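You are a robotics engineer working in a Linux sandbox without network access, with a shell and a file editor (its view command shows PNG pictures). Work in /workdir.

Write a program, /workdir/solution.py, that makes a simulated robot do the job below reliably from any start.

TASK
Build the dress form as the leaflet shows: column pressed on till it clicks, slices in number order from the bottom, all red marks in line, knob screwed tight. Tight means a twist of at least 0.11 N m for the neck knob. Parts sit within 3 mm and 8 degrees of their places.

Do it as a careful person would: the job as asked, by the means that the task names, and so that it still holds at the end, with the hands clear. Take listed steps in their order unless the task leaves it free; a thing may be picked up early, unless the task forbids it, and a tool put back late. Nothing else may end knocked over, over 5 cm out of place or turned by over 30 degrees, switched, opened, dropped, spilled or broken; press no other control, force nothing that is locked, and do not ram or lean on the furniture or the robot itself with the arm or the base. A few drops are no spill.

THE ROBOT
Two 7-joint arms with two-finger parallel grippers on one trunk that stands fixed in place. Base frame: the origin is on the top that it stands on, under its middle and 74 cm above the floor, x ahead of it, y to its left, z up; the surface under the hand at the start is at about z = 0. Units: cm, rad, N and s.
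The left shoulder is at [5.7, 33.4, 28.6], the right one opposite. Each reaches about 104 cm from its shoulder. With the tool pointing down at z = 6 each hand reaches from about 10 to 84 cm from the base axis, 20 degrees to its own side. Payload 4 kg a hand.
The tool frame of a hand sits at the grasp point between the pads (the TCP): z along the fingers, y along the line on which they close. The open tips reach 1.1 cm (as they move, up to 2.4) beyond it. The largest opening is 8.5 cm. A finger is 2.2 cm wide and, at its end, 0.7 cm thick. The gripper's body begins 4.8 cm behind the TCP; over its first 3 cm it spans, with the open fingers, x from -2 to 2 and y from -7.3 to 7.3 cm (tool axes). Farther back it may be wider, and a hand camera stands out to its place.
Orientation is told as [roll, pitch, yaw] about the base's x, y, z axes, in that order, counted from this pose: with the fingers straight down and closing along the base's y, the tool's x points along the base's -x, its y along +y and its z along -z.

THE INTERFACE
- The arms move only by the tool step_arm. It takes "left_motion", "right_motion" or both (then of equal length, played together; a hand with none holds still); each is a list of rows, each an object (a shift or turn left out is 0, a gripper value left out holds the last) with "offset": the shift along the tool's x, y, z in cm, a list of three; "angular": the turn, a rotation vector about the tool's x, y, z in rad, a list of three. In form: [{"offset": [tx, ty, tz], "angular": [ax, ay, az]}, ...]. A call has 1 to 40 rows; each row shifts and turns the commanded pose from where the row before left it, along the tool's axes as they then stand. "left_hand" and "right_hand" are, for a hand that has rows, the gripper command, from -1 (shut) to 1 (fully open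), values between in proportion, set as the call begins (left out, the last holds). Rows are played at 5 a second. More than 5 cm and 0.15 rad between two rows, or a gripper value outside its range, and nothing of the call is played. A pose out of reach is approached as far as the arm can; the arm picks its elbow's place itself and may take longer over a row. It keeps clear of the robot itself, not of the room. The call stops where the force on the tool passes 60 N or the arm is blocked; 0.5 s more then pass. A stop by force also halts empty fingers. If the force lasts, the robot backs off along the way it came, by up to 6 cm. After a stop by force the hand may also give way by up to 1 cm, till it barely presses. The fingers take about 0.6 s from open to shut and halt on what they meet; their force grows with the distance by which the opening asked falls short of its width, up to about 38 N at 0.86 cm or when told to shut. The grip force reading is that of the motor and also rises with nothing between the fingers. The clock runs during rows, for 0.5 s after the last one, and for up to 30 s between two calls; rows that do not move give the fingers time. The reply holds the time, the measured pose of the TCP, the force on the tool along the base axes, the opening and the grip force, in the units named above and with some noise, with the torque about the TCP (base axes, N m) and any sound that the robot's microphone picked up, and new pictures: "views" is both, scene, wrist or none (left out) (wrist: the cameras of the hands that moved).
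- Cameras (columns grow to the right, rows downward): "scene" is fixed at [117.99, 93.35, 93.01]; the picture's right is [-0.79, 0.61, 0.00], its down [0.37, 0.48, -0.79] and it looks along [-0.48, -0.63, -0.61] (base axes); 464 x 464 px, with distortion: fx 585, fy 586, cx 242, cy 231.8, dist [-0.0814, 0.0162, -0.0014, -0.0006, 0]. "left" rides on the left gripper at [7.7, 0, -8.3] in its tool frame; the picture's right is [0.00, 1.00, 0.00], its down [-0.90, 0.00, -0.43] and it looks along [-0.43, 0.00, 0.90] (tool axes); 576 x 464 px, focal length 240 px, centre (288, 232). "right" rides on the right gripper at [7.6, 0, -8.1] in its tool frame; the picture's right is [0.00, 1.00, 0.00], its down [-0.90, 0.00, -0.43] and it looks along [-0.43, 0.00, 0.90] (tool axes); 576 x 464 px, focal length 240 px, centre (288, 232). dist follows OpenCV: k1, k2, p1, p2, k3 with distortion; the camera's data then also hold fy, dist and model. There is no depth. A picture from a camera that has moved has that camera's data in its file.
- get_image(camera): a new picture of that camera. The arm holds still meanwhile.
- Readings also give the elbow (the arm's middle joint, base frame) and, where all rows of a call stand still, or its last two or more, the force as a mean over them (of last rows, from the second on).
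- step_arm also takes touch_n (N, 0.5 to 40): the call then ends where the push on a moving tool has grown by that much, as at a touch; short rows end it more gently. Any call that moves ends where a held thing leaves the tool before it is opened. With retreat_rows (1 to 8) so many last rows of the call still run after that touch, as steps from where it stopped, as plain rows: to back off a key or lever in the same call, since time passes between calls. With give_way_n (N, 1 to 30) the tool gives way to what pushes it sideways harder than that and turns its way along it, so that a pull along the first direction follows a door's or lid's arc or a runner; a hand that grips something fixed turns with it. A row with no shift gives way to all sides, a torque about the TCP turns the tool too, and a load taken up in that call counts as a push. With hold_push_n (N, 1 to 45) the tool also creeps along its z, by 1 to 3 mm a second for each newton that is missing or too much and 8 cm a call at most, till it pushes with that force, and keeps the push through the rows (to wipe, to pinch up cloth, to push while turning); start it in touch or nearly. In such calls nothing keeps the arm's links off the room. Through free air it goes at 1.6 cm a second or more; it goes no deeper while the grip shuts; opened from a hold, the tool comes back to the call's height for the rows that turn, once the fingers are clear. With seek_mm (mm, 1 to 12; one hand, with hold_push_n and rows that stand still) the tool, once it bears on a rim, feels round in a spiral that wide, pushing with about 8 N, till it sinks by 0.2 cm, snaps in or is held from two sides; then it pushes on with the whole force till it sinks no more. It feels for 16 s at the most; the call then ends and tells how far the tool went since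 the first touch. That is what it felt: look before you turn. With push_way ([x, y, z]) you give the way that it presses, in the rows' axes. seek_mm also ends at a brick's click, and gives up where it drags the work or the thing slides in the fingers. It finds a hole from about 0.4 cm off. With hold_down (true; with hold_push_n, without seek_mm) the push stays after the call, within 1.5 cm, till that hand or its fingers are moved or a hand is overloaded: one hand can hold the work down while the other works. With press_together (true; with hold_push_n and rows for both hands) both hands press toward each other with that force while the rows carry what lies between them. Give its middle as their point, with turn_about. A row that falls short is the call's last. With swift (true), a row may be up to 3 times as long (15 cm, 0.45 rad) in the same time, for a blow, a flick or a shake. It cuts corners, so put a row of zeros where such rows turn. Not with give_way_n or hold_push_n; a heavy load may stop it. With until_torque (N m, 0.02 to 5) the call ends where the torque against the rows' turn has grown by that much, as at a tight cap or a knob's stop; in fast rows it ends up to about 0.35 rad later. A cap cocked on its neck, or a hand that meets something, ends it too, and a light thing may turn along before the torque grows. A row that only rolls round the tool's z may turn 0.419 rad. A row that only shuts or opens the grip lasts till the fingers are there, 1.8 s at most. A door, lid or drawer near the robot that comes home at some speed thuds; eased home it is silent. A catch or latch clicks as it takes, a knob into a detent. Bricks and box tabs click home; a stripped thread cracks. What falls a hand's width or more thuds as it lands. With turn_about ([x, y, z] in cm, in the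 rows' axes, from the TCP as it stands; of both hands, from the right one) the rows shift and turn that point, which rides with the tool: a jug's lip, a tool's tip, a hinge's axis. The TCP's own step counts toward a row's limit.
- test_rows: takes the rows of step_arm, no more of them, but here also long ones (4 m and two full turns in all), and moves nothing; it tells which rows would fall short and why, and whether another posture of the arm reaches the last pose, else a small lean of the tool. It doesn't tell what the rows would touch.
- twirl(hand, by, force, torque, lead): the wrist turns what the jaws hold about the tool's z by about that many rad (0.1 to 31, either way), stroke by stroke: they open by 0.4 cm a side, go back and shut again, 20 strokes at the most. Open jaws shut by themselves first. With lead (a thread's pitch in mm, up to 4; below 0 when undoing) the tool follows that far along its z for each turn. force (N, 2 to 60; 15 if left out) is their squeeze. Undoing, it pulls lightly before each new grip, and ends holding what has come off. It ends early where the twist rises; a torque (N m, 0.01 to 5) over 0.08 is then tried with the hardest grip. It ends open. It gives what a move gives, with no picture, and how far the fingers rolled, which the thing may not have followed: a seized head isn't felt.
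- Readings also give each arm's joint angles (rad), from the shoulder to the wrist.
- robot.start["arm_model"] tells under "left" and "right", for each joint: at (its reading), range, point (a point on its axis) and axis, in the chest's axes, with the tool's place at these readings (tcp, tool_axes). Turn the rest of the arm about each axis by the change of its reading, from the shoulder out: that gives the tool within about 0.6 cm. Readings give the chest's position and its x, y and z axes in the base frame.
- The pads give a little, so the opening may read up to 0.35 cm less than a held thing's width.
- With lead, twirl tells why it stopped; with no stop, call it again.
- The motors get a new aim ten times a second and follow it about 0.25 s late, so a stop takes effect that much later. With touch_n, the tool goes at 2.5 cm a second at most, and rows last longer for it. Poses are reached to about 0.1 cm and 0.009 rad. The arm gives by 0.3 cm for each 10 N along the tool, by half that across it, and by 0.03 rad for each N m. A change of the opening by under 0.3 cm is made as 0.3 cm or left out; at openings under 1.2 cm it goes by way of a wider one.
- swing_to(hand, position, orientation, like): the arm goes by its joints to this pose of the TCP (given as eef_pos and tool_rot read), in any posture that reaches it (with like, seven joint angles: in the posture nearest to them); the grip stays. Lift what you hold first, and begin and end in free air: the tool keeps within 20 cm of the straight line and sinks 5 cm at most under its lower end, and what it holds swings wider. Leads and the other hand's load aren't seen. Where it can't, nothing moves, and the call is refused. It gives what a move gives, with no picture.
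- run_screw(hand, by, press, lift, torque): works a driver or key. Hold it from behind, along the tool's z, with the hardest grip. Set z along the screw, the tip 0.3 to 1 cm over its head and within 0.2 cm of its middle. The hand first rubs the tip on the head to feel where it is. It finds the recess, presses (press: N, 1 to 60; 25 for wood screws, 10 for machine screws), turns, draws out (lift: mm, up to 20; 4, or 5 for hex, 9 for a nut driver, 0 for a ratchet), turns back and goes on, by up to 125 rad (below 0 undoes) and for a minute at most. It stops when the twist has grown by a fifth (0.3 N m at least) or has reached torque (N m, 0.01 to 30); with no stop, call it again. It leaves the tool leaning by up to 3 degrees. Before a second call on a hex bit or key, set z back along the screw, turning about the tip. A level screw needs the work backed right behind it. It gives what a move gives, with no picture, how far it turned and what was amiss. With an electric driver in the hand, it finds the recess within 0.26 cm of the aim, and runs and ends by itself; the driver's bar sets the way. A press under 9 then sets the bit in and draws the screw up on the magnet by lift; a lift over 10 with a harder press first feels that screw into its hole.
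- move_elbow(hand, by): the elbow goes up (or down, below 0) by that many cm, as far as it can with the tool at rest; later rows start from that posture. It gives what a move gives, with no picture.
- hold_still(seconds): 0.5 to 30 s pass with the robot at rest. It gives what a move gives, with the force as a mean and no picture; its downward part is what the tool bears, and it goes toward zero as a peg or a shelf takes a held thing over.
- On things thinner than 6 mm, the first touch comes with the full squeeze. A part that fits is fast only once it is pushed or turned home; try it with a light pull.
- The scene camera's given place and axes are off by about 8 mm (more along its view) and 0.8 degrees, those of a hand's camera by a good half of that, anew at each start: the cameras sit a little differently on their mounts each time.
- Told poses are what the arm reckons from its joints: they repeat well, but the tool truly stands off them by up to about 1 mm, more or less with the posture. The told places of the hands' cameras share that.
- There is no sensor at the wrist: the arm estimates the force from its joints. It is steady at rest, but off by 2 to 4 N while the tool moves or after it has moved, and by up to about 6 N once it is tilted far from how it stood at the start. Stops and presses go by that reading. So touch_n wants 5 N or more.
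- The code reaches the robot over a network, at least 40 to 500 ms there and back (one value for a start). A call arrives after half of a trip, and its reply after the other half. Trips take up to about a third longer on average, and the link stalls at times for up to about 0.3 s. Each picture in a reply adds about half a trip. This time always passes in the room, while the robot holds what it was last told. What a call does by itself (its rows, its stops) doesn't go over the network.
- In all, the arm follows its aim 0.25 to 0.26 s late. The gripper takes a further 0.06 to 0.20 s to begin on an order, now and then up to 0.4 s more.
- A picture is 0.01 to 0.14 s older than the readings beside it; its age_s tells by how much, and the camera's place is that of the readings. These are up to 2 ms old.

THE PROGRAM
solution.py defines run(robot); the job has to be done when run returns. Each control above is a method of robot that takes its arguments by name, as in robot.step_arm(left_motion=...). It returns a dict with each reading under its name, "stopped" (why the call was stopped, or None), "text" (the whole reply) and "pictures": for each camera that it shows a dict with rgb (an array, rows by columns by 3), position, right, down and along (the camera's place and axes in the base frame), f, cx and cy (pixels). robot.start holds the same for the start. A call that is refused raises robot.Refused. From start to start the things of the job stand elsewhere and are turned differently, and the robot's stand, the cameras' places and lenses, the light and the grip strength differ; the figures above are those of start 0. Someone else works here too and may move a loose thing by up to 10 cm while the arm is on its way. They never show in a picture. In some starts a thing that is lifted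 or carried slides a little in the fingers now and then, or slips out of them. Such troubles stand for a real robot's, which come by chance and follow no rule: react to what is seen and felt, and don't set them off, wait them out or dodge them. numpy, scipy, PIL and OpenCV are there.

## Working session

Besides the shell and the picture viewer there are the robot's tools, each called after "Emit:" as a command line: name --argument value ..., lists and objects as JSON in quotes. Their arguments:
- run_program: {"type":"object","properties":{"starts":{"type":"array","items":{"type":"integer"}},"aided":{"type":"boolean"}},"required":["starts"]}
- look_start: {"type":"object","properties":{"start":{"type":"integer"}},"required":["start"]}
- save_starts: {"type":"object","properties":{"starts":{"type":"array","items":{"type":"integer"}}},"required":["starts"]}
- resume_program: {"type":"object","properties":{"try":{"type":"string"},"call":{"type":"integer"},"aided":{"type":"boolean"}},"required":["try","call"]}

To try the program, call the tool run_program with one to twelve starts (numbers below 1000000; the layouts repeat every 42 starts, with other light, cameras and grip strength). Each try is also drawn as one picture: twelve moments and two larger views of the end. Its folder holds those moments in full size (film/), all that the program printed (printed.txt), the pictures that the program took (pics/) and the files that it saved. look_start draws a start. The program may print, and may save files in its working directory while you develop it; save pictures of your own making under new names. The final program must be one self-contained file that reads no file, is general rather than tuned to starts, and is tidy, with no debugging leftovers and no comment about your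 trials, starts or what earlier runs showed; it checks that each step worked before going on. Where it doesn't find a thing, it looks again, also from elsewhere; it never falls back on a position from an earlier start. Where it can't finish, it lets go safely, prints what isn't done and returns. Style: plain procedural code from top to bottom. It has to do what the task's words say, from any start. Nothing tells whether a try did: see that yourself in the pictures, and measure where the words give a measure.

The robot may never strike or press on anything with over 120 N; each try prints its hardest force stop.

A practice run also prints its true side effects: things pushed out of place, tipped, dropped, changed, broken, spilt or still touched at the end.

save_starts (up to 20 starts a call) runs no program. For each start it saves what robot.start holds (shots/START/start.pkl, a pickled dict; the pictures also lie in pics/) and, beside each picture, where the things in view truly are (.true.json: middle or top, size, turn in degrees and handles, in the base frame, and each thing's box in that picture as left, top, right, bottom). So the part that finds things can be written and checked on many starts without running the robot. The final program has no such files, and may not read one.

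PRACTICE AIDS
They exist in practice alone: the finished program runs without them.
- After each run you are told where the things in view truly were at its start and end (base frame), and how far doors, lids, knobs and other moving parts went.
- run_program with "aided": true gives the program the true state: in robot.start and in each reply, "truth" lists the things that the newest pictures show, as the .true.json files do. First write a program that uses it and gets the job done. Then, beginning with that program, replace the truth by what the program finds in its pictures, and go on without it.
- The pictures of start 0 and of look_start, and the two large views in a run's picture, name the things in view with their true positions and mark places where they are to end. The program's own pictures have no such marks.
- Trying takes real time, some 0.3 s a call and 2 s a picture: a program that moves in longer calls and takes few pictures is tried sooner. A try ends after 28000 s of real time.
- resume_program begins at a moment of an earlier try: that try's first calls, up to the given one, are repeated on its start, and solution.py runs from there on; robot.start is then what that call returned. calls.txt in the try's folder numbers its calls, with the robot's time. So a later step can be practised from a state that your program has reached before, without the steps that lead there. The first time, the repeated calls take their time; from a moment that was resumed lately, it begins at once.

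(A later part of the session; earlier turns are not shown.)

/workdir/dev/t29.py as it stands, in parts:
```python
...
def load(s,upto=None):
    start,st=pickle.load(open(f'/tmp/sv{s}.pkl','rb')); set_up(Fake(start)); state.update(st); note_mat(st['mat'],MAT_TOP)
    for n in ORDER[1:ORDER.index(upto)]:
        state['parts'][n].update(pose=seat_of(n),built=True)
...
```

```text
 922.5    in hand [-0.97  0.07  0.25] [-3.04 -7.66  0.26] 0.79
 927.1 put down [58.98 -6.97 1.20 yaw -120.0 tilt 0.0] False [0.62 0.69 0.77] [-1.9, -2.1, 2.6]
 937.4 confirm knob knob 0.91 [59.13 -6.78 1.21 yaw -37.8 tilt 0.3]
 937.4 bracing plan left 0.0 [ 2.   -1.48  0.  ] 2.56
 937.4 bracing plan right 0.0 [ 0.   -1.48  0.  ] 2.56
 945.4 pick knob left [59.11 -6.79 1.20 yaw -37.8 tilt 0.3] 0.02 0.89 slant 0.0 open 2.0 cost 0.27
 951.7    shut 2.4 2.48 34.4 [-0.27 -0.08 -0.01] [-0.8, -3.0, -0.8]
 970.3 brace right [ 0.17  0.74  0.    1.84 -1.68  1.39 -0.58] (np.float64(0.039368804812124736), np.float64(0.007556940201424688))
 975.8    shut 3.25 3.23 35.2 [-0.33 -0.22 -0.32] [-1.3, 0.3, 0.3]
 980.3    in hand [-0.38  0.01  0.53] [ 0.87 -2.27  0.21] 0.87
 980.3    stack collar [51.27 7.08 26.10 yaw -4.2 tilt 0.0] [-0.14  0.36  0.04] 0.8 off axis [-1.74  0.76]
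 984.1    steer [ 1.07 -0.95  0.  ] [-0.67  0.25 -0.71]
 986.8    down [-0.47 -0.25  6.09] True [-1.2, -1.8, 0.0]
 994.3    first turn 4.33 [-0.    0.82 -1.26  1.14  0.78  1.67  2.3 ] [-0.67 -0.95  4.89] [-2.7, -1.8, 6.1] 
 997.8    pull [-0.2  0.1  1.1] [-3.3, -2.2, -3.7] 1.7 
 999.7    pull [0.2 0.2 2.7] [-2.6, -2.5, -6.0] 4.2 
1076.9    twirl [-0.94  2.97] [ 0.04 -0.71 -0.5 ] 3.6 3.25 fingers rolled: 16.232 / strokes: 6
1151.4    twirl [-0.89  3.  ] [ 0.14 -0.31 -1.8 ] 3.6 3.25 fingers rolled: 15.708 / strokes: 6
1179.9    twirl [-0.4  1.1] [-0.46  0.29  0.1 ] 3.64 3.25 fingers rolled: 1.85 / strokes: 3 / stopped: the twist at the wrist rose to the torque asked for
1184.0    knob [51.21 7.08 26.51 yaw -4.3 tilt 0.2] [-0.6  -0.02  1.15] 0.81
The dress form is built and its knob is tight.

start 14: the program ran to its end; ended at 899 s after 397 calls; force stops 0; side effects: none; picture: runs/014_start14/film.png
truly, at the start (base frame, cm): form foot middle [56.5, 2.0, 2.7], turned 90.0 degrees; form slice middle [53.9, 14.2, 2.2], turned 84.0 degrees; form slice middle [43.5, -31.6, 2.2], turned -22.0 degrees; form slice middle [67.5, -25.3, 2.2], turned -35.0 degrees; form slice middle [41.2, 31.7, 2.2], turned 136.0 degrees; form slice middle [66.8, 3.6, 2.2], turned -70.0 degrees; form slice middle [51.1, 46.1, 1.0], turned -93.0 degrees; form slice middle [62.8, 20.0, 2.2], turned -162.0 degrees; form slice middle [54.2, -32.8, 2.2], turned 87.0 degrees; form slice middle [62.5, 12.4, 2.2], turned -4.0 degrees; form slice middle [45.6, -11.4, 2.2], turned -114.0 degrees; form slice middle [54.1, -10.2, 2.2], turned 84.0 degrees; form slice middle [67.3, 35.5, 2.2], turned -51.0 degrees; form slice middle [43.8, 10.6, 2.2], turned 128.0 degrees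; form slice middle [53.9, -21.6, 3.4], turned 90.0 degrees; form neck middle [60.4, -34.4, 2.2], turned -74.0 degrees
truly, at the end (base frame, cm): form foot middle [56.5, 2.0, 2.7], turned 90.0 degrees; form slice middle [56.4, 2.0, 8.2], turned 90.0 degrees; form slice middle [56.4, 2.0, 9.4], turned 90.0 degrees; form slice middle [56.5, 2.0, 10.6], turned 90.0 degrees; form slice middle [56.6, 2.0, 11.8], turned 90.0 degrees; form slice middle [56.7, 2.0, 13.0], turned 90.0 degrees; form slice middle [56.7, 2.0, 14.2], turned 90.0 degrees; form slice middle [56.7, 2.0, 15.4], turned 90.0 degrees; form slice middle [56.8, 1.9, 16.6], turned 90.0 degrees; form slice middle [57.0, 2.0, 17.8], turned 90.0 degrees; form slice middle [57.0, 2.0, 19.0], turned 90.0 degrees; form slice middle [56.8, 2.1, 20.2], turned 90.0 degrees; form slice middle [56.6, 2.1, 21.4], turned 90.0 degrees; form slice middle [56.5, 2.1, 22.6], turned 90.0 degrees; form slice middle [56.5, 2.1, 25.0], turned 90.0 degrees; form neck middle [56.6, 2.2, 25.1], turned 16.0 degrees
 stack slice 14 [56.52 2.24 22.87 yaw 90.1 tilt 0.1] [-0.68  1.45 -0.3 ] 0.96 off axis [0.13 1.75]
 606.0    steer [-1.98  0.62 -0.  ] [ 0.58 -0.52  0.74]
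 610.4    down [ 0.68  0.08 -0.56] False [-0.2, -1.8, -1.1]
 615.0    far fit neck 0.69 0.81 (np.float64(0.24017480569497082), np.float64(0.06475712959226651))
 615.0    placed [56.67 2.15 23.90 yaw 179.5 tilt 3.8] [ 1.5  -0.88 -2.  ] 0.81
 620.3 confirm collar collar 0.81 [42.80 2.11 2.19 yaw -0.1 tilt 0.2]
 631.2 pick collar right [42.81 2.10 2.20 yaw -0.1 tilt 0.2] 0.01 0.83 slant 0.0 open 2.0 cost 0.66
 635.9    shut 2.67 2.66 22.2 [ 0.27 -0.01 -0.57] [0.5, -1.7, -0.4]
 639.8    in hand [ 0.09 -0.54  0.86] [ 6.34 -6.14  0.64] 0.7
 639.8    stack neck [56.61 2.27 24.09 yaw 179.3 tilt 0.1] [-0.63  1.18 -0.07] 0.71 off axis [1.   2.04]
 642.5    steer [0.54 1.65 0.  ] [-0.44  0.55 -0.09]
 645.0    down [-0.14  0.35 -0.19] False [-1.0, -1.6, 1.6]
 649.4    placed [56.58 2.33 26.12 yaw -0.9 tilt 0.1] [-0.23  0.6   0.2 ] 0.83
 661.5 confirm knob knob 0.77 [59.47 44.66 0.00 yaw -63.3 tilt 0.0]
 661.5 bracing plan left 0.0 [ 2.   -1.48  0.  ] 2.5
 661.5 bracing plan right 0.0 [ 0.   -1.48  0.  ] 2.57
 664.7 pick knob left [59.47 44.69 -0.00 yaw -63.4 tilt 0.0] 0.03 0.86 slant 0.0 open 2.0 cost 0.37
 669.9    shut 2.48 2.48 23.4 [-0.31 -0.7  -0.08] [2.1, -0.2, 0.9]
 680.6 brace right [ 0.04  0.82 -0.03  1.64 -1.55  1.45 -0.69] (np.float64(0.04848418012234995), np.float64(0.004184431797620785))
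 685.0    shut 3.25 3.23 22.8 [-0.28 -0.07  0.18] [0.2, -4.8, 0.5]
 690.2    in hand [-1.76  0.82  0.45] [-6.1  -4.13 17.83] 0.86
 690.2    stack collar [56.48 2.09 26.11 yaw -2.1 tilt 0.3] [-1.   -2.39  0.08] 0.78 off axis [-0.23  0.26]
 693.6    steer [0.04 0.81 0.  ] [-0.04 -0.71 -0.58]
 696.0    down [ 0.26 -0.41  6.12] True [1.9, 0.6, 1.4]
 703.1    first turn 4.23 [ 0.42  0.74 -0.32  0.83  0.21  1.6   2.45] [-1.74 -1.71  4.82] [4.9, 0.4, 5.2] 
 706.0    pull [-0.2  0.1  0.9] [5.7, 0.9, -0.7] 1.0 
 707.6    pull [-0.2  0.3  2.5] [6.7, 1.4, -3.3] 2.8 
 783.7    twirl [-0.58  2.71] [ 0.15  0.62 -0.9 ] 3.75 3.25 fingers rolled: 16.057 / strokes: 6
 858.1    twirl [-0.63  2.7 ] [-0.35  0.92 -3.4 ] 3.73 3.25 fingers rolled: 15.708 / strokes: 6
 885.5    twirl [-0.2   0.67] [ 0.35  1.62 -0.3 ] 3.73 3.25 fingers rolled: 1.78 / strokes: 3 / stopped: the twist at the wrist rose to the torque asked for
 889.2    knob [56.46 2.03 26.56 yaw -2.5 tilt 0.3] [-0.28 -0.61  1.61] 0.71
The dress form is built and its knob is tight.

start 16: the program ran to its end; ended at 973 s after 485 calls; force stops 0; side effects: df slice on the floor; df slice on the floor; df slice on the floor; df slice on the floor; df slice on the floor; picture: runs/014_start16/film.png
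truly, at the start (base frame, cm): form foot middle [51.5, 7.0, 2.7], turned 90.0 degrees; form slice middle [48.8, 21.1, 2.2], turned 96.0 degrees; form slice middle [39.0, -5.2, 2.2], turned 97.0 degrees; form slice middle [63.5, -13.4, 2.2], turned -15.0 degrees; form slice middle [39.2, 30.6, 2.2], turned 90.0 degrees; form slice middle [49.2, -16.6, 2.2], turned 5.0 degrees; form slice middle [44.2, 47.4, 2.2], turned -91.0 degrees; form slice middle [49.9, 32.8, 2.2], turned 132.0 degrees; form slice middle [48.7, -31.1, 2.2], turned -58.0 degrees; form slice middle [59.2, 19.2, 2.2], turned 90.0 degrees; form slice middle [39.6, -16.6, 2.2], turned 94.0 degrees; form slice middle [47.2, -5.2, 2.2], turned 85.0 degrees; form slice middle [64.7, 4.1, 1.9], turned -83.0 degrees; form slice middle [39.1, 19.2, 2.2], turned 87.0 degrees; form slice middle [63.8, -30.0, 3.4], turned 177.0 degrees; form neck middle [64.1, -36.9, 1.1], turned -163.0 degrees
truly, at the end (base frame, cm): form foot middle [51.5, 7.0, 2.7], turned 90.0 degrees; form slice middle [56.3, 9.8, 4.5], turned 138.0 degrees; form slice middle [57.3, 11.4, 4.1], turned 139.0 degrees; form slice middle [58.1, 12.3, 3.9], turned 139.0 degrees; form slice middle [58.9, 13.2, 3.6], turned 139.0 degrees; form slice middle [59.7, 14.2, 3.4], turned 138.0 degrees; form slice middle [66.9, 17.1, 1.0], turned 140.0 degrees; form slice middle [61.5, 0.5, -73.0], turned -154.0 degrees; form slice middle [49.1, -9.1, 2.2], turned 90.0 degrees; form slice middle [39.1, 19.2, 2.2], turned 87.0 degrees; form slice middle [63.8, -30.0, 3.4], turned 177.0 degrees; form neck middle [64.1, -36.9, 1.1], turned -163.0 degrees; neck plate middle [37.8, 7.0, 2.3], turned 90.0 degrees; form column middle [51.5, 7.0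, 5.4], turned 89.0 degrees; neck knob middle [36.2, 38.7, 2.4], turned -58.0 degrees; small t-shirt middle [21.2, 55.0, 3.2], its own corners (two of the hem, then the upper outer ends) [[30.9, 57.9, 0.6], [22.1, 59.2, 0.2], [14.1, 62.2, 0.3], [24.7, 45.6, 0.1]], the middle of its top edge [11.2, 51.5, 1.0], 23% lying open
.3  -0.16] [0.6, 0.0, 1.1]
 850.1 pick slice 12 left [49.15 -9.15 1.21 yaw 90.0 tilt 0.4] 0.04 0.9 slant 0.0 open 1.2 cost 0.79
 855.6    shut 4.56 4.54 27.0 [0.85 0.07 1.57] [-0.7, 1.5, 0.6]
 859.7    in hand [0.12 1.39 0.65] [-8.7  12.02  4.61] 0.7
 859.7    far fit slice 11 -0.0 0.2 (np.float64(1.2113054243071022), np.float64(0.046617346996839115))
 859.7    stack slice 11 [51.59 8.41 19.32 yaw 86.6 tilt 0.2] [ 0.91 13.62  0.25] 0.2 off axis [ 0.67 14.58]
 867.9    in hand [-0.45  0.18 -0.2 ] [-6.51 -9.3   1.3 ] 0.77
 872.6 put down [49.07 -9.15 1.20 yaw 90.0 tilt 0.0] False [ 0.35 -0.23 -0.52] [1.1, 0.3, 2.0]
 882.1 pick slice 12 left [49.07 -9.17 1.19 yaw 89.8 tilt 0.1] 0.04 0.9 slant 0.0 open 1.2 cost 0.79
 887.5    shut 4.56 4.54 27.6 [-0.13 -0.09  1.63] [0.0, 0.8, 0.5]
 891.6    in hand [-0.07  0.28  0.98] [4.02 4.39 0.98] 0.69
 891.6    far fit slice 11 -0.02 0.19 (np.float64(1.1761282327237927), np.float64(0.20371729350868417))
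 891.6    stack slice 11 [51.69 8.36 19.28 yaw 78.6 tilt 0.1] [ 1.87 13.18 -0.17] 0.19 off axis [ 1.64 14.14]
 899.8    in hand [ 1.54  0.27 -0.56] [-1.55 -2.23  5.78] 0.79
 903.7 put down [49.07 -9.15 1.20 yaw 90.0 tilt 0.0] False [ 0.1  -0.06  0.86] [0.7, -1.2, 0.2]
 911.8 pick slice 12 left [49.00 -9.10 1.28 yaw 89.7 tilt 0.4] 0.09 0.89 slant 0.0 open 1.2 cost 0.64
 917.4    shut 4.56 4.54 26.7 [-0.04 -0.38 -0.84] [-0.8, 1.1, 1.3]
 922.0    in hand [ 2.65 -0.07  4.11] [10.24 21.85  7.34] 0.73
 922.0    far fit slice 11 -0.04 0.15 (np.float64(1.1266760413227046), np.float64(0.09761596534432661))
 922.0    stack slice 11 [51.89 6.02 19.29 yaw 94.8 tilt 0.1] [  3.91 -10.26  -0.15] 0.15 off axis [ 3.67 -9.3 ]
 931.1    in hand [-0.8   0.28 -0.11] [  4.12 -12.2   -1.27] 0.81
 935.0 put down [49.07 -9.15 1.20 yaw 90.0 tilt 0.0] False [ 0.4  -0.57 -0.46] [-1.3, 1.3, 3.5]
 942.8 pick slice 12 left [49.11 -9.19 1.18 yaw 89.7 tilt 0.3] 0.03 0.9 slant 0.0 open 1.2 cost 0.79
 948.3    shut 4.56 4.54 26.7 [ 0.73 -0.98 -0.63] [-1.1, -0.6, 0.6]
 952.2    in hand [0.23 1.17 0.86] [14.35  9.08  1.21] 0.67
 952.2    far fit slice 11 -0.03 0.19 (np.float64(1.2938078592337947), np.float64(0.21635591009637986))
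 952.2    stack slice 11 [51.84 8.27 19.28 yaw 77.8 tilt 0.1] [ 3.39 12.27 -0.18] 0.19 off axis [ 3.15 13.23]
 959.9    in hand [-0.3   0.15 -0.47] [-12.82  -4.91   1.17] 0.77
 963.9 put down [49.07 -9.15 1.20 yaw 90.0 tilt 0.0] False [ 1.08 -0.94 -0.55] [-1.5, 0.2, 5.1]
Not in place: slice 12, slice 13, slice 14, neck, collar, knob

start 18: the program ran to its end; ended at 1166 s after 563 calls; force stops 0; side effects: none; picture: runs/014_start18/film.png
truly, at the start (base frame, cm): form foot middle [49.1, 2.5, 2.7], turned 135.0 degrees; form slice middle [38.6, 9.2, 2.2], turned 129.0 degrees; form slice middle [48.9, -15.0, 2.2], turned 142.0 degrees; form slice middle [70.0, -5.9, 2.2], turned 65.0 degrees; form slice middle [23.8, 10.5, 2.2], turned 135.0 degrees; form slice middle [66.4, 3.6, 2.0], turned -136.0 degrees; form slice middle [14.6, 21.0, 2.2], turned 143.0 degrees; form slice middle [25.8, 38.4, 1.8], turned -143.0 degrees; form slice middle [84.8, -20.6, 2.0], turned -23.0 degrees; form slice middle [53.3, 17.3, 1.9], turned 112.0 degrees; form slice middle [63.8, -28.5, 2.2], turned 171.0 degrees; form slice middle [56.1, -7.8, 2.2], turned 129.0 degrees; form slice middle [34.2, 25.2, 2.2], turned 121.0 degrees; form slice middle [31.7, 2.3, 2.2], turned 132.0 degrees; form slice middle [75.3, -23.5, 3.4], turned 137.0 degrees; form neck middle [77.3, -13.4, 2.2], turned -4.0 degrees
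truly, at the end (base frame, cm): form foot middle [49.1, 2.5, 2.7], turned 135.0 degrees; form slice middle [49.0, 2.4, 8.2], turned 134.0 degrees; form slice middle [49.0, 2.4, 9.4], turned 134.0 degrees; form slice middle [49.1, 2.5, 10.6], turned 133.0 degrees; form slice middle [49.2, 2.6, 11.8], turned 133.0 degrees; form slice middle [49.3, 2.6, 13.0], turned 133.0 degrees; form slice middle [49.3, 2.6, 14.2], turned 133.0 degrees; form slice middle [49.2, 2.7, 15.4], turned 132.0 degrees; form slice middle [49.3, 2.7, 16.6], turned 132.0 degrees; form slice middle [49.4, 2.8, 17.8], turned 132.0 degrees; form slice middle [49.4, 2.8, 19.0], turned 133.0 degrees; form slice middle [49.2, 2.6, 20.2], turned 133.0 degrees; form slice middle [49.0, 2.5, 21.4], turned 133.0 degrees; form slice middle [49.0, 2.5, 22.6], turned 133.0 degrees; form slice middle [49.0, 2.5, 25.0], turned 133.0 degrees; form neck middle [49.0, 2.5, 25.1], turned -24.0 degrees
49.13 2.70 24.09 yaw -91.2 tilt 0.0] [-0.47  0.41 -0.12] 0.74 off axis [-1.15  1.21]
 864.0    steer [0.19 0.51 0.  ] [-0.29 -0.51 -0.64]
 866.4    down [ 0.41  0.09 -0.34] False [-0.8, -1.3, 3.5]
 871.0    placed [49.13 2.73 26.10 yaw -46.4 tilt 0.1] [0.09 0.37 0.05] 0.74
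 877.7 confirm knob knob 0.83 [18.24 31.70 -0.00 yaw 8.2 tilt 0.1]
 877.7 bracing plan left 1.62 [ 1.   -1.57 -1.6 ] 2.32
 877.7 bracing plan right 0.67 [ 0.   -1.48 -0.8 ] 2.59
 883.5 pick knob right [18.31 31.62 0.01 yaw 8.6 tilt 0.5] 0.11 0.81 slant 0.15 open 2.0 cost 9.02
 888.0    shut 2.5 2.48 27.0 [0.53 0.64 0.76] [0.0, -0.6, 4.0]
 906.0    far fit knob 0.79 0.92 (np.float64(0.21401451463950075), np.float64(0.038470673438103176))
 906.0    in hand [-0.91  1.89  3.49] [-8.76 10.87 37.25] 0.92
 909.1 put down [47.45 -13.32 1.20 yaw 0.0 tilt 0.0] False [-0.87 -0.63 -3.04] [-0.4, -1.9, 1.2]
 915.9 confirm knob knob 0.82 [47.20 -13.27 1.19 yaw -15.9 tilt 0.2]
 915.9 bracing plan left 1.62 [ 1.   -1.57 -1.6 ] 2.32
 915.9 bracing plan right 0.67 [ 0.   -1.48 -0.8 ] 2.59
 920.3 pick knob right [47.27 -13.29 1.19 yaw -16.3 tilt 0.3] 0.07 0.9 slant 0.0 open 2.0 cost 0.26
 924.8    shut 2.5 2.48 26.7 [-1.31 -0.42 -1.97] [0.2, -1.6, 1.2]
 941.2 brace left [-0.14  1.3  -0.81  0.87 -0.63  1.87 -1.22] (np.float64(0.14404593008938021), np.float64(0.005812963857909046))
 945.5    shut 6.59 6.56 25.9 [-1.   -0.    0.29] [1.5, 6.2, -1.7]
 949.8    far fit knob 0.74 0.85 (np.float64(0.16634994103606263), np.float64(0.13985574278485668))
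 949.8    in hand [-0.73 -1.12  0.49] [   7.2  -141.46  -25.02] 0.85
 949.8    stack collar [49.08 2.68 26.08 yaw -47.0 tilt 0.0] [-0.53 -0.53 -0.2 ] 0.78 off axis [-1.6   1.06]
 952.4    steer [ 0.83  0.04 -0.  ] [-0.13 -0.54  0.16]
 954.5    down [-0.03 -0.54  5.26] True [-1.2, -1.5, 4.2]
 958.7    first turn 2.26 [ 1.13  0.78  0.95  0.94 -0.47  1.68 -1.65] [1.17 3.46 4.96] [1.1, -4.9, 6.2] 
 961.5    pull [-0.5 -0.2  0.4] [1.4, -4.5, -0.4] 0.4 
 963.1    pull [-0.6 -0.1  1.9] [1.7, -4.7, -2.9] 2.6 
1026.3    twirl [ 0.7  -3.06] [-1.11 -1.2  -2.3 ] 3.71 6.59 fingers rolled: 13.963 / strokes: 5
1099.3    twirl [ 0.5  -2.79] [-1.01 -1.5  -1.4 ] 3.78 6.59 fingers rolled: 15.359 / strokes: 6
1150.1    twirl [-0.18 -0.03] [-0.61 -0.2  -2.  ] 3.71 6.59 fingers rolled: 6.283 / strokes: 5 / stopped: the twist at the wrist rose to the torque asked for
1153.7    knob [49.13 2.63 26.54 yaw -47.2 tilt 0.2] [ 0.46 -0.47  1.37] 0.79
The dress form is built and its knob is tight.

start 19: the program ran to its end; ended at 1028 s after 507 calls; force stops 0; side effects: none; picture: runs/014_start19/film.png
truly, at the start (base frame, cm): form foot middle [51.5, 7.0, 2.7], turned 90.0 degrees; form slice middle [48.9, 19.2, 2.2], turned 84.0 degrees; form slice middle [39.0, -5.2, 2.2], turned 97.0 degrees; form slice middle [62.6, -19.9, 2.2], turned -94.0 degrees; form slice middle [37.6, 34.2, 2.2], turned 132.0 degrees; form slice middle [58.9, -5.2, 2.2], turned 94.0 degrees; form slice middle [44.3, 48.4, 2.1], turned 100.0 degrees; form slice middle [63.7, 24.0, 2.2], turned 27.0 degrees; form slice middle [55.2, -28.8, 2.2], turned 0.0 degrees; form slice middle [64.3, 14.5, 2.1], turned 19.0 degrees; form slice middle [39.8, -25.9, 2.2], turned -88.0 degrees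; form slice middle [49.1, -5.2, 2.2], turned 84.0 degrees; form slice middle [55.7, 29.8, 2.2], turned 98.0 degrees; form slice middle [39.1, 19.2, 2.2], turned 87.0 degrees; form slice middle [45.0, -14.3, 3.4], turned -12.0 degrees; form neck middle [61.5, -33.0, 2.2], turned -172.0 degrees
truly, at the end (base frame, cm): form foot middle [51.5, 7.0, 2.7], turned 90.0 degrees; form slice middle [51.4, 7.0, 8.2], turned 90.0 degrees; form slice middle [51.4, 7.0, 9.4], turned 90.0 degrees; form slice middle [51.5, 6.9, 10.6], turned 90.0 degrees; form slice middle [51.6, 7.0, 11.8], turned 90.0 degrees; form slice middle [51.7, 7.0, 13.0], turned 90.0 degrees; form slice middle [51.6, 7.0, 14.2], turned 89.0 degrees; form slice middle [51.6, 6.9, 15.4], turned 89.0 degrees; form slice middle [51.7, 7.0, 16.6], turned 89.0 degrees; form slice middle [52.0, 7.0, 17.8], turned 89.0 degrees; form slice middle [52.0, 7.0, 19.0], turned 89.0 degrees; form slice middle [51.7, 7.0, 20.2], turned 89.0 degrees; form slice middle [51.6, 7.0, 21.4], turned 89.0 degrees; form slice middle [51.5, 7.1, 22.6], turned 89.0 degrees; form slice middle [51.6, 7.0, 25.0], turned 89.0 degrees; form neck middle [51.6, 7.0, 25.1], turned -167.0 degrees
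.54  4.02] 0.73
 734.5    stack slice 14 [51.62 7.06 22.91 yaw 89.6 tilt 0.1] [0.36 0.78 0.12] 0.95 off axis [0.76 1.14]
 736.0    steer [ 0.29 -0.07 -0.  ] [-0.29  0.07  0.11]
 740.4    down [-0.59 -0.73 -0.49] False [-0.5, 0.8, 0.1]
 744.8    far fit neck 0.61 0.76 (np.float64(0.20170136473951744), np.float64(0.04619406187015928))
 744.8    placed [51.48 7.05 23.90 yaw 2.1 tilt 1.5] [-1.39 -0.07 -2.04] 0.76
 750.0 confirm collar collar 0.73 [37.86 7.03 2.19 yaw 0.4 tilt 0.5]
 756.9 pick collar right [37.90 7.01 2.19 yaw -0.1 tilt 0.7] 0.05 0.72 slant 0.0 open 2.0 cost 0.65
 761.6    shut 2.56 2.66 39.3 [-1.19 -1.37  0.93] [-0.2, -0.5, 1.7]
 766.3    in hand [ 0.35 -0.05 -0.41] [  3.45 -13.59  12.62] 0.75
 766.3    stack neck [51.54 7.05 24.09 yaw 2.9 tilt 0.1] [ 0.63 -0.01 -0.12] 0.75 off axis [0.01 1.06]
 768.9    steer [0.85 0.71 0.  ] [-0.55  0.29  0.19]
 771.3    down [0.05 0.49 0.19] False [0.5, 0.4, 3.3]
 775.6    placed [51.53 7.04 26.10 yaw 2.9 tilt 0.0] [-0.19 -0.13  0.03] 0.79
 784.9 confirm knob knob 0.92 [55.65 46.30 1.21 yaw 92.4 tilt 0.3]
 784.9 bracing plan left 0.0 [ 2.   -1.48  0.  ] 2.59
 784.9 bracing plan right 0.0 [ 0.   -1.48  0.  ] 2.57
 788.4 pick knob left [55.64 46.32 1.21 yaw 92.3 tilt 0.3] 0.02 0.89 slant 0.0 open 2.0 cost 0.26
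 793.1    shut 2.48 2.48 38.9 [ 0.61 -0.61  0.32] [1.9, 1.4, 1.0]
 808.3 brace right [ 0.17  0.74 -0.    1.81 -1.67  1.39 -0.59] (np.float64(0.06340824318672253), np.float64(0.006203257827818413))
 812.7    shut 3.25 3.23 38.1 [ 0.06  0.9  -0.32] [-0.9, -0.5, 0.8]
 818.0    in hand [-0.84  0.17  0.41] [2.39 8.85 6.13] 0.79
 818.0    stack collar [51.68 7.02 26.12 yaw 2.7 tilt 0.1] [ 1.59 -0.24  0.21] 0.83 off axis [1.41 0.69]
 819.6    steer [-0.37  0.27 -0.  ] [ 0.37 -0.27  1.07]
 821.8    down [ 0.07 -0.67  6.47] True [0.4, 2.1, 0.5]
 828.2    first turn 3.8 [ 0.42  0.53 -0.18  1.18  0.09  1.43  2.39] [-2.33 -2.37  5.47] [-0.4, 1.9, 3.7] 
 831.0    pull [0.  0.1 0.4] [0.7, 0.7, -3.5] 1.3 
 832.6    pull [0.2 0.1 2.3] [1.3, 1.5, -8.1] 3.9 
 896.5    twirl [-0.83  2.99] [ 0.35 -0.65 -0.6 ] 3.6 3.25 fingers rolled: 13.439 / strokes: 5
 971.4    twirl [-0.86  2.97] [-0.55 -0.25 -2.4 ] 3.72 3.25 fingers rolled: 15.708 / strokes: 6
1013.5    twirl [-0.44  1.33] [-0.55 -0.45  0.1 ] 3.6 3.25 fingers rolled: 5.079 / strokes: 4 / stopped: the twist at the wrist rose to the torque asked for
1017.0    knob [51.72 6.97 26.43 yaw 2.9 tilt 0.1] [ 0.34 -0.46  0.34] 0.85
The dress form is built and its knob is tight.
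```

```bash
cd /workdir/runs; grep -n -v "steer\|in hand\|   shut\|   stack\|   down" 014_start16/printed.txt | cut -c1-260 | sed -n 18,60p
```

```text
25: 240.4    far fit slice 1 -0.02 0.11 (np.float64(1.0712740365781788), np.float64(0.11418774774152175))
26: 240.4 looked again 2 [('slice 12', 0.55), ('neck', 0.57)]
27: 246.4 pick slice 1 left [45.50 17.47 1.21 yaw 91.5 tilt 0.3] 0.04 0.93 slant 0.0 open 1.2 cost 1.65
33: 266.7    placed [51.54 6.94 7.27 yaw 88.9 tilt 0.1] [ 0.12  0.31 -0.29] 0.95
34: 272.2 pick slice 2 left [39.18 -5.34 1.21 yaw 97.0 tilt 0.5] 0.06 0.92 slant 0.0 open 1.2 cost 0.8
40: 294.9    placed [51.54 6.96 8.48 yaw 89.4 tilt 0.0] [ 0.2   0.15 -0.19] 0.94
41: 301.5 pick slice 3 left [63.54 -13.62 1.19 yaw -14.7 tilt 0.3] 0.08 0.93 slant 0.3 open 1.2 cost 1.43
47: 323.7    placed [51.43 6.75 9.73 yaw 89.1 tilt 0.0] [-1.42 -1.68  0.34] 0.88
48: 333.9 pick slice 4 left [39.24 30.54 1.21 yaw 90.1 tilt 0.2] 0.08 0.94 slant 0.3 open 1.2 cost 1.48
54: 353.5    placed [51.54 6.74 10.89 yaw 89.8 tilt 0.1] [ 0.9  -0.08 -0.09] 0.91
55: 360.6 pick slice 5 left [49.26 -16.62 1.26 yaw 4.5 tilt 0.6] 0.09 0.92 slant 0.0 open 1.2 cost 0.72
61: 380.5    placed [51.51 6.68 12.10 yaw 89.7 tilt 0.1] [-0.27 -0.39  0.04] 0.8
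62: 386.9 pick slice 6 left [44.34 47.34 1.24 yaw -91.4 tilt 0.3] 0.09 0.92 slant 0.0 open 1.2 cost 0.86
68: 410.5    placed [51.48 6.93 13.25 yaw 89.3 tilt 0.1] [-0.44  1.35 -0.49] 0.88
69: 419.7 pick slice 7 left [49.83 32.56 1.19 yaw 132.0 tilt 0.4] 0.04 0.9 slant 0.0 open 1.2 cost 0.78
75: 439.9    placed [51.51 6.97 14.54 yaw 87.8 tilt 0.1] [0.67 0.32 0.35] 0.82
76: 453.3 pick slice 8 right [49.04 -30.88 1.22 yaw -58.2 tilt 0.4] 0.25 0.95 slant 0.0 open 1.2 cost 1.35
82: 477.3    placed [51.52 7.03 15.69 yaw 88.5 tilt 0.1] [-0.37 -1.53 -0.15] 0.94
83: 492.6 pick slice 9 left [58.81 19.04 1.24 yaw 90.2 tilt 0.6] 0.07 0.93 slant 0.0 open 1.2 cost 0.71
89: 512.3    placed [51.51 7.02 16.88 yaw 90.4 tilt 0.1] [ 0.21  1.74 -0.22] 0.96
90: 519.3 pick slice 10 left [39.20 -16.72 1.23 yaw 93.9 tilt 0.3] 0.03 0.91 slant 0.0 open 1.2 cost 0.71
96: 541.5    placed [51.55 7.07 18.07 yaw 89.3 tilt 0.1] [ 0.45  0.52 -0.28] 0.91
97: 558.8 pick slice 11 left [47.09 -5.34 1.20 yaw 84.6 tilt 0.2] 0.05 0.87 slant 0.0 open 1.2 cost 0.99
103: 581.2    placed [51.50 7.05 19.27 yaw 89.6 tilt 0.0] [-0.55 -0.06 -0.3 ] 0.92
104: 593.5 pick slice 12 left [64.20 3.94 1.10 yaw -82.5 tilt 27.9] 0.02 0.85 slant 0.8 open 0.65 cost 11.46
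107: 611.5 put down [53.07 -9.15 1.20 yaw -120.0 tilt 0.0] False [0.02 0.85 0.77] [-1.1, -0.8, 4.8]
108: 624.5 pick slice 12 left [53.11 -8.93 1.26 yaw -120.4 tilt 0.6] 0.06 0.9 slant 0.0 open 1.2 cost 0.64
113: 650.0 put down [49.07 -9.15 1.20 yaw 90.0 tilt 0.0] False [-0.23  0.4  -0.91] [-1.1, 0.5, 4.3]
114: 665.5 pick slice 12 left [49.06 -9.10 1.16 yaw 90.1 tilt 0.3] 0.06 0.9 slant 0.0 open 1.2 cost 0.84
119: 687.2 put down [49.07 -9.15 1.20 yaw 90.0 tilt 0.0] False [ 0.56 -1.07 -0.49] [0.9, -0.1, 1.0]
120: 695.5 pick slice 12 left [49.08 -9.21 1.18 yaw 90.0 tilt 0.2] 0.04 0.9 slant 0.0 open 1.2 cost 0.79
125: 718.5 put down [49.07 -9.15 1.20 yaw 90.0 tilt 0.0] True [ 0.24 -0.89 -0.44] [-2.3, -1.1, 4.5]
126: 726.7 pick slice 12 left [49.07 -9.25 1.20 yaw 89.9 tilt 0.0] 0.05 0.9 slant 0.0 open 1.2 cost 0.79
131: 749.6 put down [49.07 -9.15 1.20 yaw 90.0 tilt 0.0] False [ 0.3   0.45 -0.76] [0.2, 1.4, 3.5]
132: 758.2 pick slice 12 left [49.09 -9.09 1.18 yaw 90.3 tilt 0.1] 0.06 0.9 slant 0.0 open 1.2 cost 0.8
137: 781.0 put down [49.07 -9.15 1.20 yaw 90.0 tilt 0.0] False [-0.41 -0.29 -0.61] [-2.3, 0.7, 2.0]
138: 788.9 pick slice 12 left [49.02 -9.17 1.18 yaw 89.8 tilt 0.2] 0.05 0.9 slant 0.0 open 1.2 cost 0.81
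141: 798.3    far fit slice 11 -0.02 0.13 (np.float64(1.308889480108508), np.float64(0.2001378994947437))
144: 810.1 put down [49.07 -9.15 1.20 yaw 90.0 tilt 0.0] False [-0.05 -0.25 -0.25] [0.0, 1.1, 2.0]
145: 818.4 pick slice 12 left [49.07 -9.14 1.21 yaw 90.0 tilt 0.1] 0.06 0.89 slant 0.0 open 1.2 cost 0.78
147: 826.3    heard  thud, thud, thud, thud
149: 828.7    far fit slice 11 0.05 0.19 (np.float64(1.440680365116813), np.float64(0.22226674364289567))
152: 841.2 put down [49.07 -9.15 1.20 yaw 90.0 tilt 0.0] False [ 0.52 -0.3  -0.16] [0.6, 0.0, 1.1]
```

View /workdir/runs/014_start16/film.png

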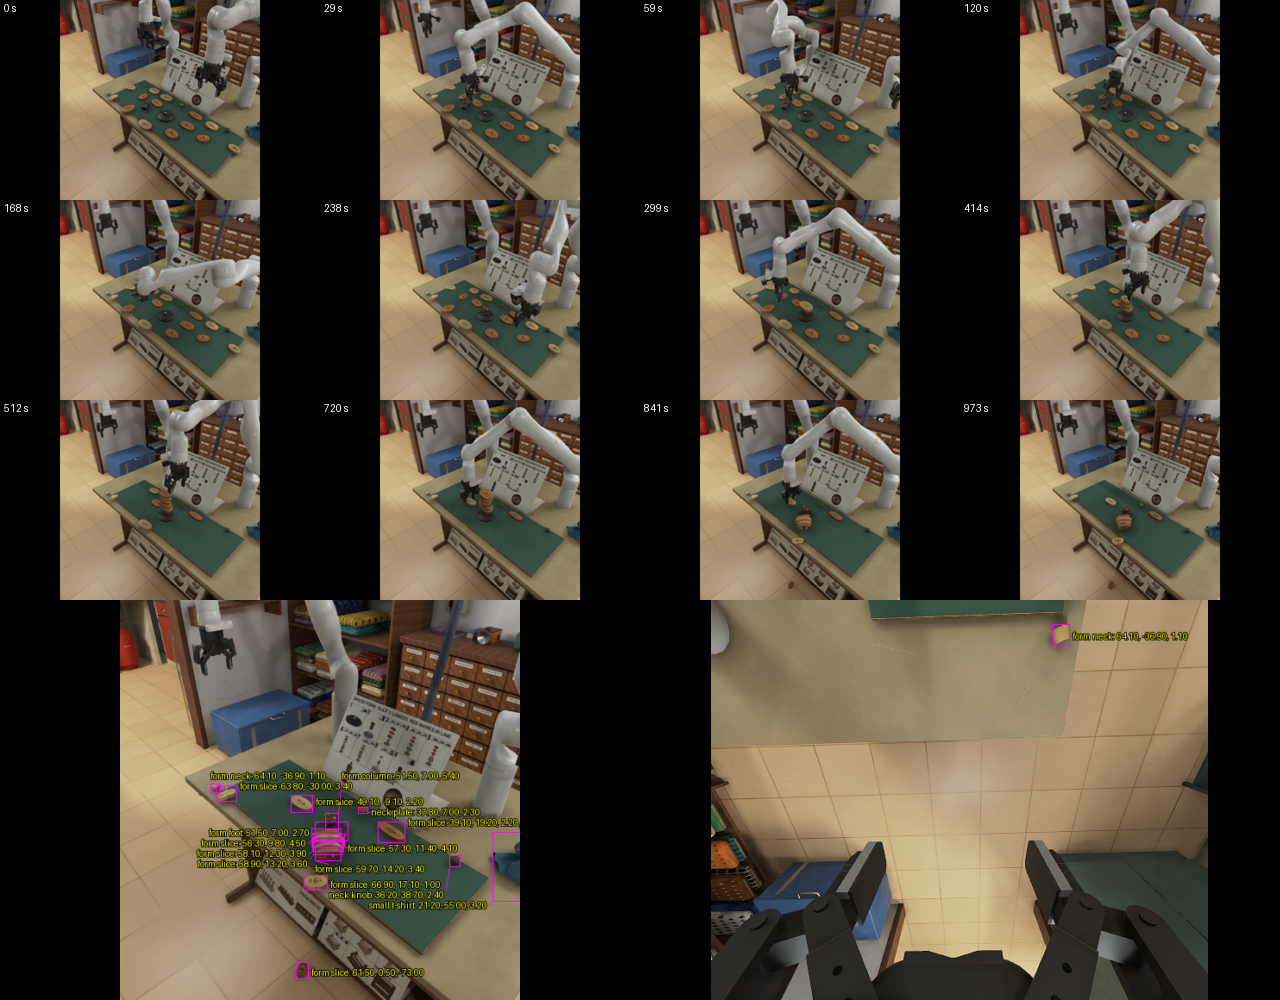

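```bash
cd /workdir/runs; sed -n 1,26p 014_start16/printed.txt | cut -c1-220; echo ...; sed -n 97,152p 014_start16/printed.txt | cut -c1-220; grep -n "" 014_start16/calls.txt | awk -F'[ ,]+' '{print}' | sed -n 385,400p | cut -c1-300
```

```text
  70.2 survey 12 [('column', 0.54), ('slice 2', 0.58), ('slice 9', 0.55), ('slice 10', 0.6), ('slice 11', 0.68), ('slice 12', 0.55), ('neck', 0.57), ('collar', 0.64)] [array([0.197, 0.012]), array([0.584, 0.009])]
  97.9 confirm column column 0.68 [57.11 -5.64 2.65 yaw -152.9 tilt 84.2]
 111.3 pick column left [57.13 -5.89 2.63 yaw -149.5 tilt 83.8] 0.25 0.72 slant 0.55 open 2.0 cost 9.85
 115.2    close_on failed [ 1.42 -2.7   2.64] the left forearm leant on something, up to 18 N
 124.6 looked again 2 [('slice 9', 0.55), ('slice 12', 0.55), ('neck', 0.57)]
 130.8 confirm column column 0.75 [56.99 -5.97 2.67 yaw -155.9 tilt 83.7]
 138.5 pick column left [56.99 -5.86 2.65 yaw -155.1 tilt 83.7] 0.11 0.44 slant 0.75 open 2.0 cost 9.57
 144.2    shut 3.77 3.76 26.8 [-0.16 -0.23 -0.67] [-1.1, -0.5, 1.0]
 168.0    in hand [-0.31 -0.17  1.08] [ -9.35 -16.85  -4.13] 0.43
 172.1 put down [55.07 -9.14 1.20 yaw -120.0 tilt 0.0] False [-0.12  0.04 -0.38] [-2.7, -0.4, 3.4]
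 184.0 confirm column column 0.71 [55.17 -9.07 1.20 yaw 61.2 tilt 0.6]
 189.0 pick column left [55.16 -9.09 1.20 yaw 61.1 tilt 0.7] 0.03 0.76 slant 0.0 open 2.0 cost 0.24
 195.0    shut 3.77 3.76 26.9 [ 0.27  0.32 -0.49] [-0.6, 0.3, 1.9]
 199.0    in hand [ 0.06 -0.09  1.31] [-5.28  1.04 -5.19] 0.76
 199.0    stack foot [51.52 6.92 1.18 yaw 89.3 tilt 0.1] [-0.01 -0.96 -0.15] 0.74 off axis [-0.01 -0.96]
 202.6    steer [ 0.34 -0.46  0.  ] [ 0.16  0.26 -1.02]
 205.5    down [ 0.16  0.26 -0.02] False [-1.4, 1.1, 2.2]
 216.1    touch [-0.04  0.08  1.9 ] [1.4, -0.1, 2.7]
 219.3    heard  snap
 219.3    press 20 [ 0.66 -0.62  0.7 ] [-1.7, 1.4, 19.5]
 224.5    far fit column 0.6 0.68 (np.float64(0.8442011916825428), np.float64(0.19096284338213323))
 224.5    NOT PLACED [51.93 7.63 3.05 yaw 88.8 tilt 10.9] [4.08 7.12 2.51] 0.68
 229.6 pick slice 1 left [48.91 20.93 1.20 yaw 96.6 tilt 0.3] 0.06 0.93 slant 0.0 open 1.2 cost 0.55
 233.7    close_on failed [0.61 0.7  7.  ] stopped in row 6 (left hand): the force on the tool changed by as much as was asked; the commanded pose now lies on the row's line, as far along as the tool got
 240.4    far fit slice 1 -0.02 0.11 (np.float64(1.0712740365781788), np.float64(0.11418774774152175))
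 240.4 looked again 2 [('slice 12', 0.55), ('neck', 0.57)]
...
 558.8 pick slice 11 left [47.09 -5.34 1.20 yaw 84.6 tilt 0.2] 0.05 0.87 slant 0.0 open 1.2 cost 0.99
 565.3    shut 5.27 5.27 27.0 [ 0.17 -0.79  0.69] [-2.6, -0.1, 3.2]
 570.5    in hand [ 0.17 -0.48  0.97] [-6.31 11.09  4.15] 0.8
 570.5    stack slice 10 [51.56 7.05 18.08 yaw 89.3 tilt 0.0] [ 0.11 -0.15 -0.24] 0.91 off axis [0.31 1.02]
 573.9    steer [-0.48  0.64 -0.  ] [ 0.48 -0.44  0.37]
 575.9    down [-0.62 -1.04 -0.93] False [-0.2, -0.1, 2.0]
 581.2    placed [51.50 7.05 19.27 yaw 89.6 tilt 0.0] [-0.55 -0.06 -0.3 ] 0.92
 593.5 pick slice 12 left [64.20 3.94 1.10 yaw -82.5 tilt 27.9] 0.02 0.85 slant 0.8 open 0.65 cost 11.46
 598.8    shut 4.56 4.54 26.9 [ 0.35 -0.2  -0.75] [-1.0, 0.1, 2.4]
 607.4    in hand [ 0.39 -1.41  0.61] [-12.13  19.78 -17.35] 0.84
 611.5 put down [53.07 -9.15 1.20 yaw -120.0 tilt 0.0] False [0.02 0.85 0.77] [-1.1, -0.8, 4.8]
 624.5 pick slice 12 left [53.11 -8.93 1.26 yaw -120.4 tilt 0.6] 0.06 0.9 slant 0.0 open 1.2 cost 0.64
 630.0    shut 4.56 4.54 26.3 [-0.44  0.22 -1.1 ] [-0.8, 0.8, 1.4]
 637.2    in hand [ 1.38 -0.45  0.9 ] [-1.66  8.32 -2.37] 0.8
 637.2    stack slice 11 [51.84 7.08 19.30 yaw 88.4 tilt 0.1] [ 3.41  0.38 -0.02] -0.0 off axis [3.18 1.34]
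 646.1    in hand [-0.69 -0.08  0.72] [  3.3  -12.93   2.83] 0.86
 650.0 put down [49.07 -9.15 1.20 yaw 90.0 tilt 0.0] False [-0.23  0.4  -0.91] [-1.1, 0.5, 4.3]
 665.5 pick slice 12 left [49.06 -9.10 1.16 yaw 90.1 tilt 0.3] 0.06 0.9 slant 0.0 open 1.2 cost 0.84
 670.8    shut 4.56 4.54 26.8 [-0.26 -0.68 -0.24] [0.4, -0.6, 2.0]
 674.6    in hand [-0.28 -0.06  0.49] [-3.24 14.16 -2.09] 0.69
 674.6    stack slice 11 [51.76 7.08 19.31 yaw 88.0 tilt 0.1] [2.58 0.3  0.09] 0.06 off axis [2.34 1.26]
 683.1    in hand [-0.4   0.62 -0.04] [10.04 -6.06 -0.95] 0.78
 687.2 put down [49.07 -9.15 1.20 yaw 90.0 tilt 0.0] False [ 0.56 -1.07 -0.49] [0.9, -0.1, 1.0]
 695.5 pick slice 12 left [49.08 -9.21 1.18 yaw 90.0 tilt 0.2] 0.04 0.9 slant 0.0 open 1.2 cost 0.79
 701.0    shut 4.56 4.54 27.3 [ 0.4  -0.32  0.02] [0.6, -0.6, 3.5]
 705.6    in hand [6.14 0.47 1.95] [ 2.14  6.85 12.54] 0.73
 705.6    stack slice 11 [51.60 6.67 19.33 yaw 88.3 tilt 0.1] [ 0.95 -3.75  0.34] 0.01 off axis [ 0.71 -2.79]
 714.2    in hand [ 2.64  0.29 -0.32] [ 6.95  2.14 -1.49] 0.86
 718.5 put down [49.07 -9.15 1.20 yaw 90.0 tilt 0.0] True [ 0.24 -0.89 -0.44] [-2.3, -1.1, 4.5]
 726.7 pick slice 12 left [49.07 -9.25 1.20 yaw 89.9 tilt 0.0] 0.05 0.9 slant 0.0 open 1.2 cost 0.79
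 732.2    shut 4.56 4.54 27.3 [-0.01  0.57 -0.08] [-0.3, 0.5, 1.2]
 737.0    in hand [ 0.3  -0.01  3.5 ] [10.49  7.32  7.3 ] 0.68
 737.0    stack slice 11 [51.56 6.98 19.29 yaw 89.2 tilt 0.2] [ 0.61 -0.62 -0.12] 0.05 off axis [0.37 0.34]
 745.6    in hand [-0.61  0.23  0.17] [ 9.33 -3.05 -3.29] 0.8
 749.6 put down [49.07 -9.15 1.20 yaw 90.0 tilt 0.0] False [ 0.3   0.45 -0.76] [0.2, 1.4, 3.5]
 758.2 pick slice 12 left [49.09 -9.09 1.18 yaw 90.3 tilt 0.1] 0.06 0.9 slant 0.0 open 1.2 cost 0.8
 763.7    shut 4.56 4.54 26.6 [0.2  0.14 0.69] [-1.4, 0.6, 1.2]
 768.6    in hand [-0.13  0.49  0.55] [-4.8  10.87  0.84] 0.69
 768.6    stack slice 11 [51.72 7.09 19.31 yaw 91.8 tilt 0.1] [2.19 0.47 0.13] 0.08 off axis [1.95 1.43]
 776.9    in hand [-0.18  0.31 -0.13] [-8.84 -3.89  1.11] 0.77
 781.0 put down [49.07 -9.15 1.20 yaw 90.0 tilt 0.0] False [-0.41 -0.29 -0.61] [-2.3, 0.7, 2.0]
 788.9 pick slice 12 left [49.02 -9.17 1.18 yaw 89.8 tilt 0.2] 0.05 0.9 slant 0.0 open 1.2 cost 0.81
 794.4    shut 4.56 4.54 26.5 [-0.14 -0.18  0.56] [-1.2, -1.3, 1.0]
 798.3    in hand [-0.09  0.63  0.51] [12.97  7.44 -2.14] 0.7
 798.3    far fit slice 11 -0.02 0.13 (np.float64(1.308889480108508), np.float64(0.2001378994947437))
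 798.3    stack slice 11 [51.70 8.33 19.28 yaw 79.1 tilt 0.1] [ 2.01 12.8  -0.17] 0.13 off axis [ 1.78 13.76]
 806.0    in hand [ 0.03 -0.51  0.09] [-3.96 -2.96  1.27] 0.79
 810.1 put down [49.07 -9.15 1.20 yaw 90.0 tilt 0.0] False [-0.05 -0.25 -0.25] [0.0, 1.1, 2.0]
 818.4 pick slice 12 left [49.07 -9.14 1.21 yaw 90.0 tilt 0.1] 0.06 0.89 slant 0.0 open 1.2 cost 0.78
 823.9    shut 4.56 4.54 26.7 [-0.32 -0.42  0.94] [-0.3, 0.2, 1.3]
 826.3    heard  thud, thud, thud, thud
 828.7    in hand [-0.64  0.05  1.31] [3.77 7.58 0.25] 0.69
 828.7    far fit slice 11 0.05 0.19 (np.float64(1.440680365116813), np.float64(0.22226674364289567))
 828.7    stack slice 11 [51.76 8.34 19.27 yaw 78.3 tilt 0.1] [ 2.6  12.98 -0.28] 0.19 off axis [ 2.37 13.94]
 837.1    in hand [ 0.18 -0.19 -0.27] [ 3.33 -7.33 -1.21] 0.78
 841.2 put down [49.07 -9.15 1.20 yaw 90.0 tilt 0.0] False [ 0.52 -0.3  -0.16] [0.6, 0.0, 1.1]
385:385 778.6 s step_arm
386:386 781.0 s step_arm
387:387 782.6 s step_arm
388:388 784.2 s step_arm
389:389 786.2 s step_arm
390:390 786.5 s get_image
391:391 788.9 s step_arm
392:392 789.2 s get_image
393:393 790.6 s step_arm
394:394 792.6 s step_arm
395:395 794.4 s step_arm
396:396 796.0 s step_arm
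397:397 798.3 s step_arm
398:398 798.6 s get_image
399:399 806.0 s step_arm
400:400 806.3 s get_image
```

```bash
cd /workdir/runs/014_start16; ls pics | wc -l; ls pics | sed -n 1,6p; grep -n "get_image" calls.txt | awk '$2>570 && $2<680'; ls film; ls pics | grep png | awk -F_ '$1>=270 && $1<=330' | tr '\n' ' '
```

```text
254
000_left.json
000_left.png
000_right.json
000_right.png
000_scene.json
000_scene.png
283:283 570.8 s get_image
290:290 581.5 s get_image
293:293 588.2 s get_image
295:295 590.9 s get_image
297:297 593.8 s get_image
303:303 607.7 s get_image
309:309 622.0 s get_image
311:311 624.8 s get_image
317:317 637.5 s get_image
319:319 646.4 s get_image
325:325 660.1 s get_image
328:328 665.8 s get_image
334:334 674.9 s get_image
00_0s.png
01_29s.png
02_59s.png
03_120s.png
04_168s.png
05_238s.png
06_299s.png
07_414s.png
08_512s.png
09_720s.png
10_841s.png
11_973s.png
272_right.png 277_left.png 279_left.png 285_left.png 293_left.png 295_left.png 297_left.png 303_left.png 311_left.png 313_left.png 316_left.png 323_left.png 330_left.png 
```

```bash
cd /workdir/runs/014_start16; ls pics | grep png | sed -n 62,100p | tr '\n' ' '; cat > /workdir/dev/mont.py <<'EOF'
import pickle,sys,cv2,numpy as np
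start,V=pickle.load(open(sys.argv[1]+'/log.pkl','rb'))
calls=[l.split() for l in open(sys.argv[1]+'/calls.txt') if 'get_image' in l]
t0,t1=float(sys.argv[2]),float(sys.argv[3]); ims=[]
for c,v in zip(calls,V):
    if t0<=float(c[1])<=t1:
        im=cv2.resize(v['picture']['rgb'][...,::-1],(432,348),interpolation=cv2.INTER_AREA); cv2.putText(im,f"{c[0]} {c[1]}s {v['hand']}",(5,18),0,0.55,(0,255,255),2); ims.append(im)
ims=ims[:12]
while len(ims)%3: ims.append(ims[0]*0)
cv2.imwrite('/tmp/m.png',np.vstack([np.hstack(ims[i:i+3]) for i in range(0,len(ims),3)]))
EOF
python3 /workdir/dev/mont.py . 580 680
```

```text
245_left.png 253_left.png 255_left.png 258_right.png 265_right.png 272_right.png 277_left.png 279_left.png 285_left.png 293_left.png 295_left.png 297_left.png 303_left.png 311_left.png 313_left.png 316_left.png 323_left.png 330_left.png 333_left.png 335_left.png 337_left.png 344_left.png 350_left.png 352_left.png 358_left.png 361_left.png 367_left.png 370_left.png 376_left.png 379_left.png 385_left.png 387_left.png 393_left.png 395_left.png 402_left.png 404_left.png 410_left.png 412_left.png 418_left.png 
```

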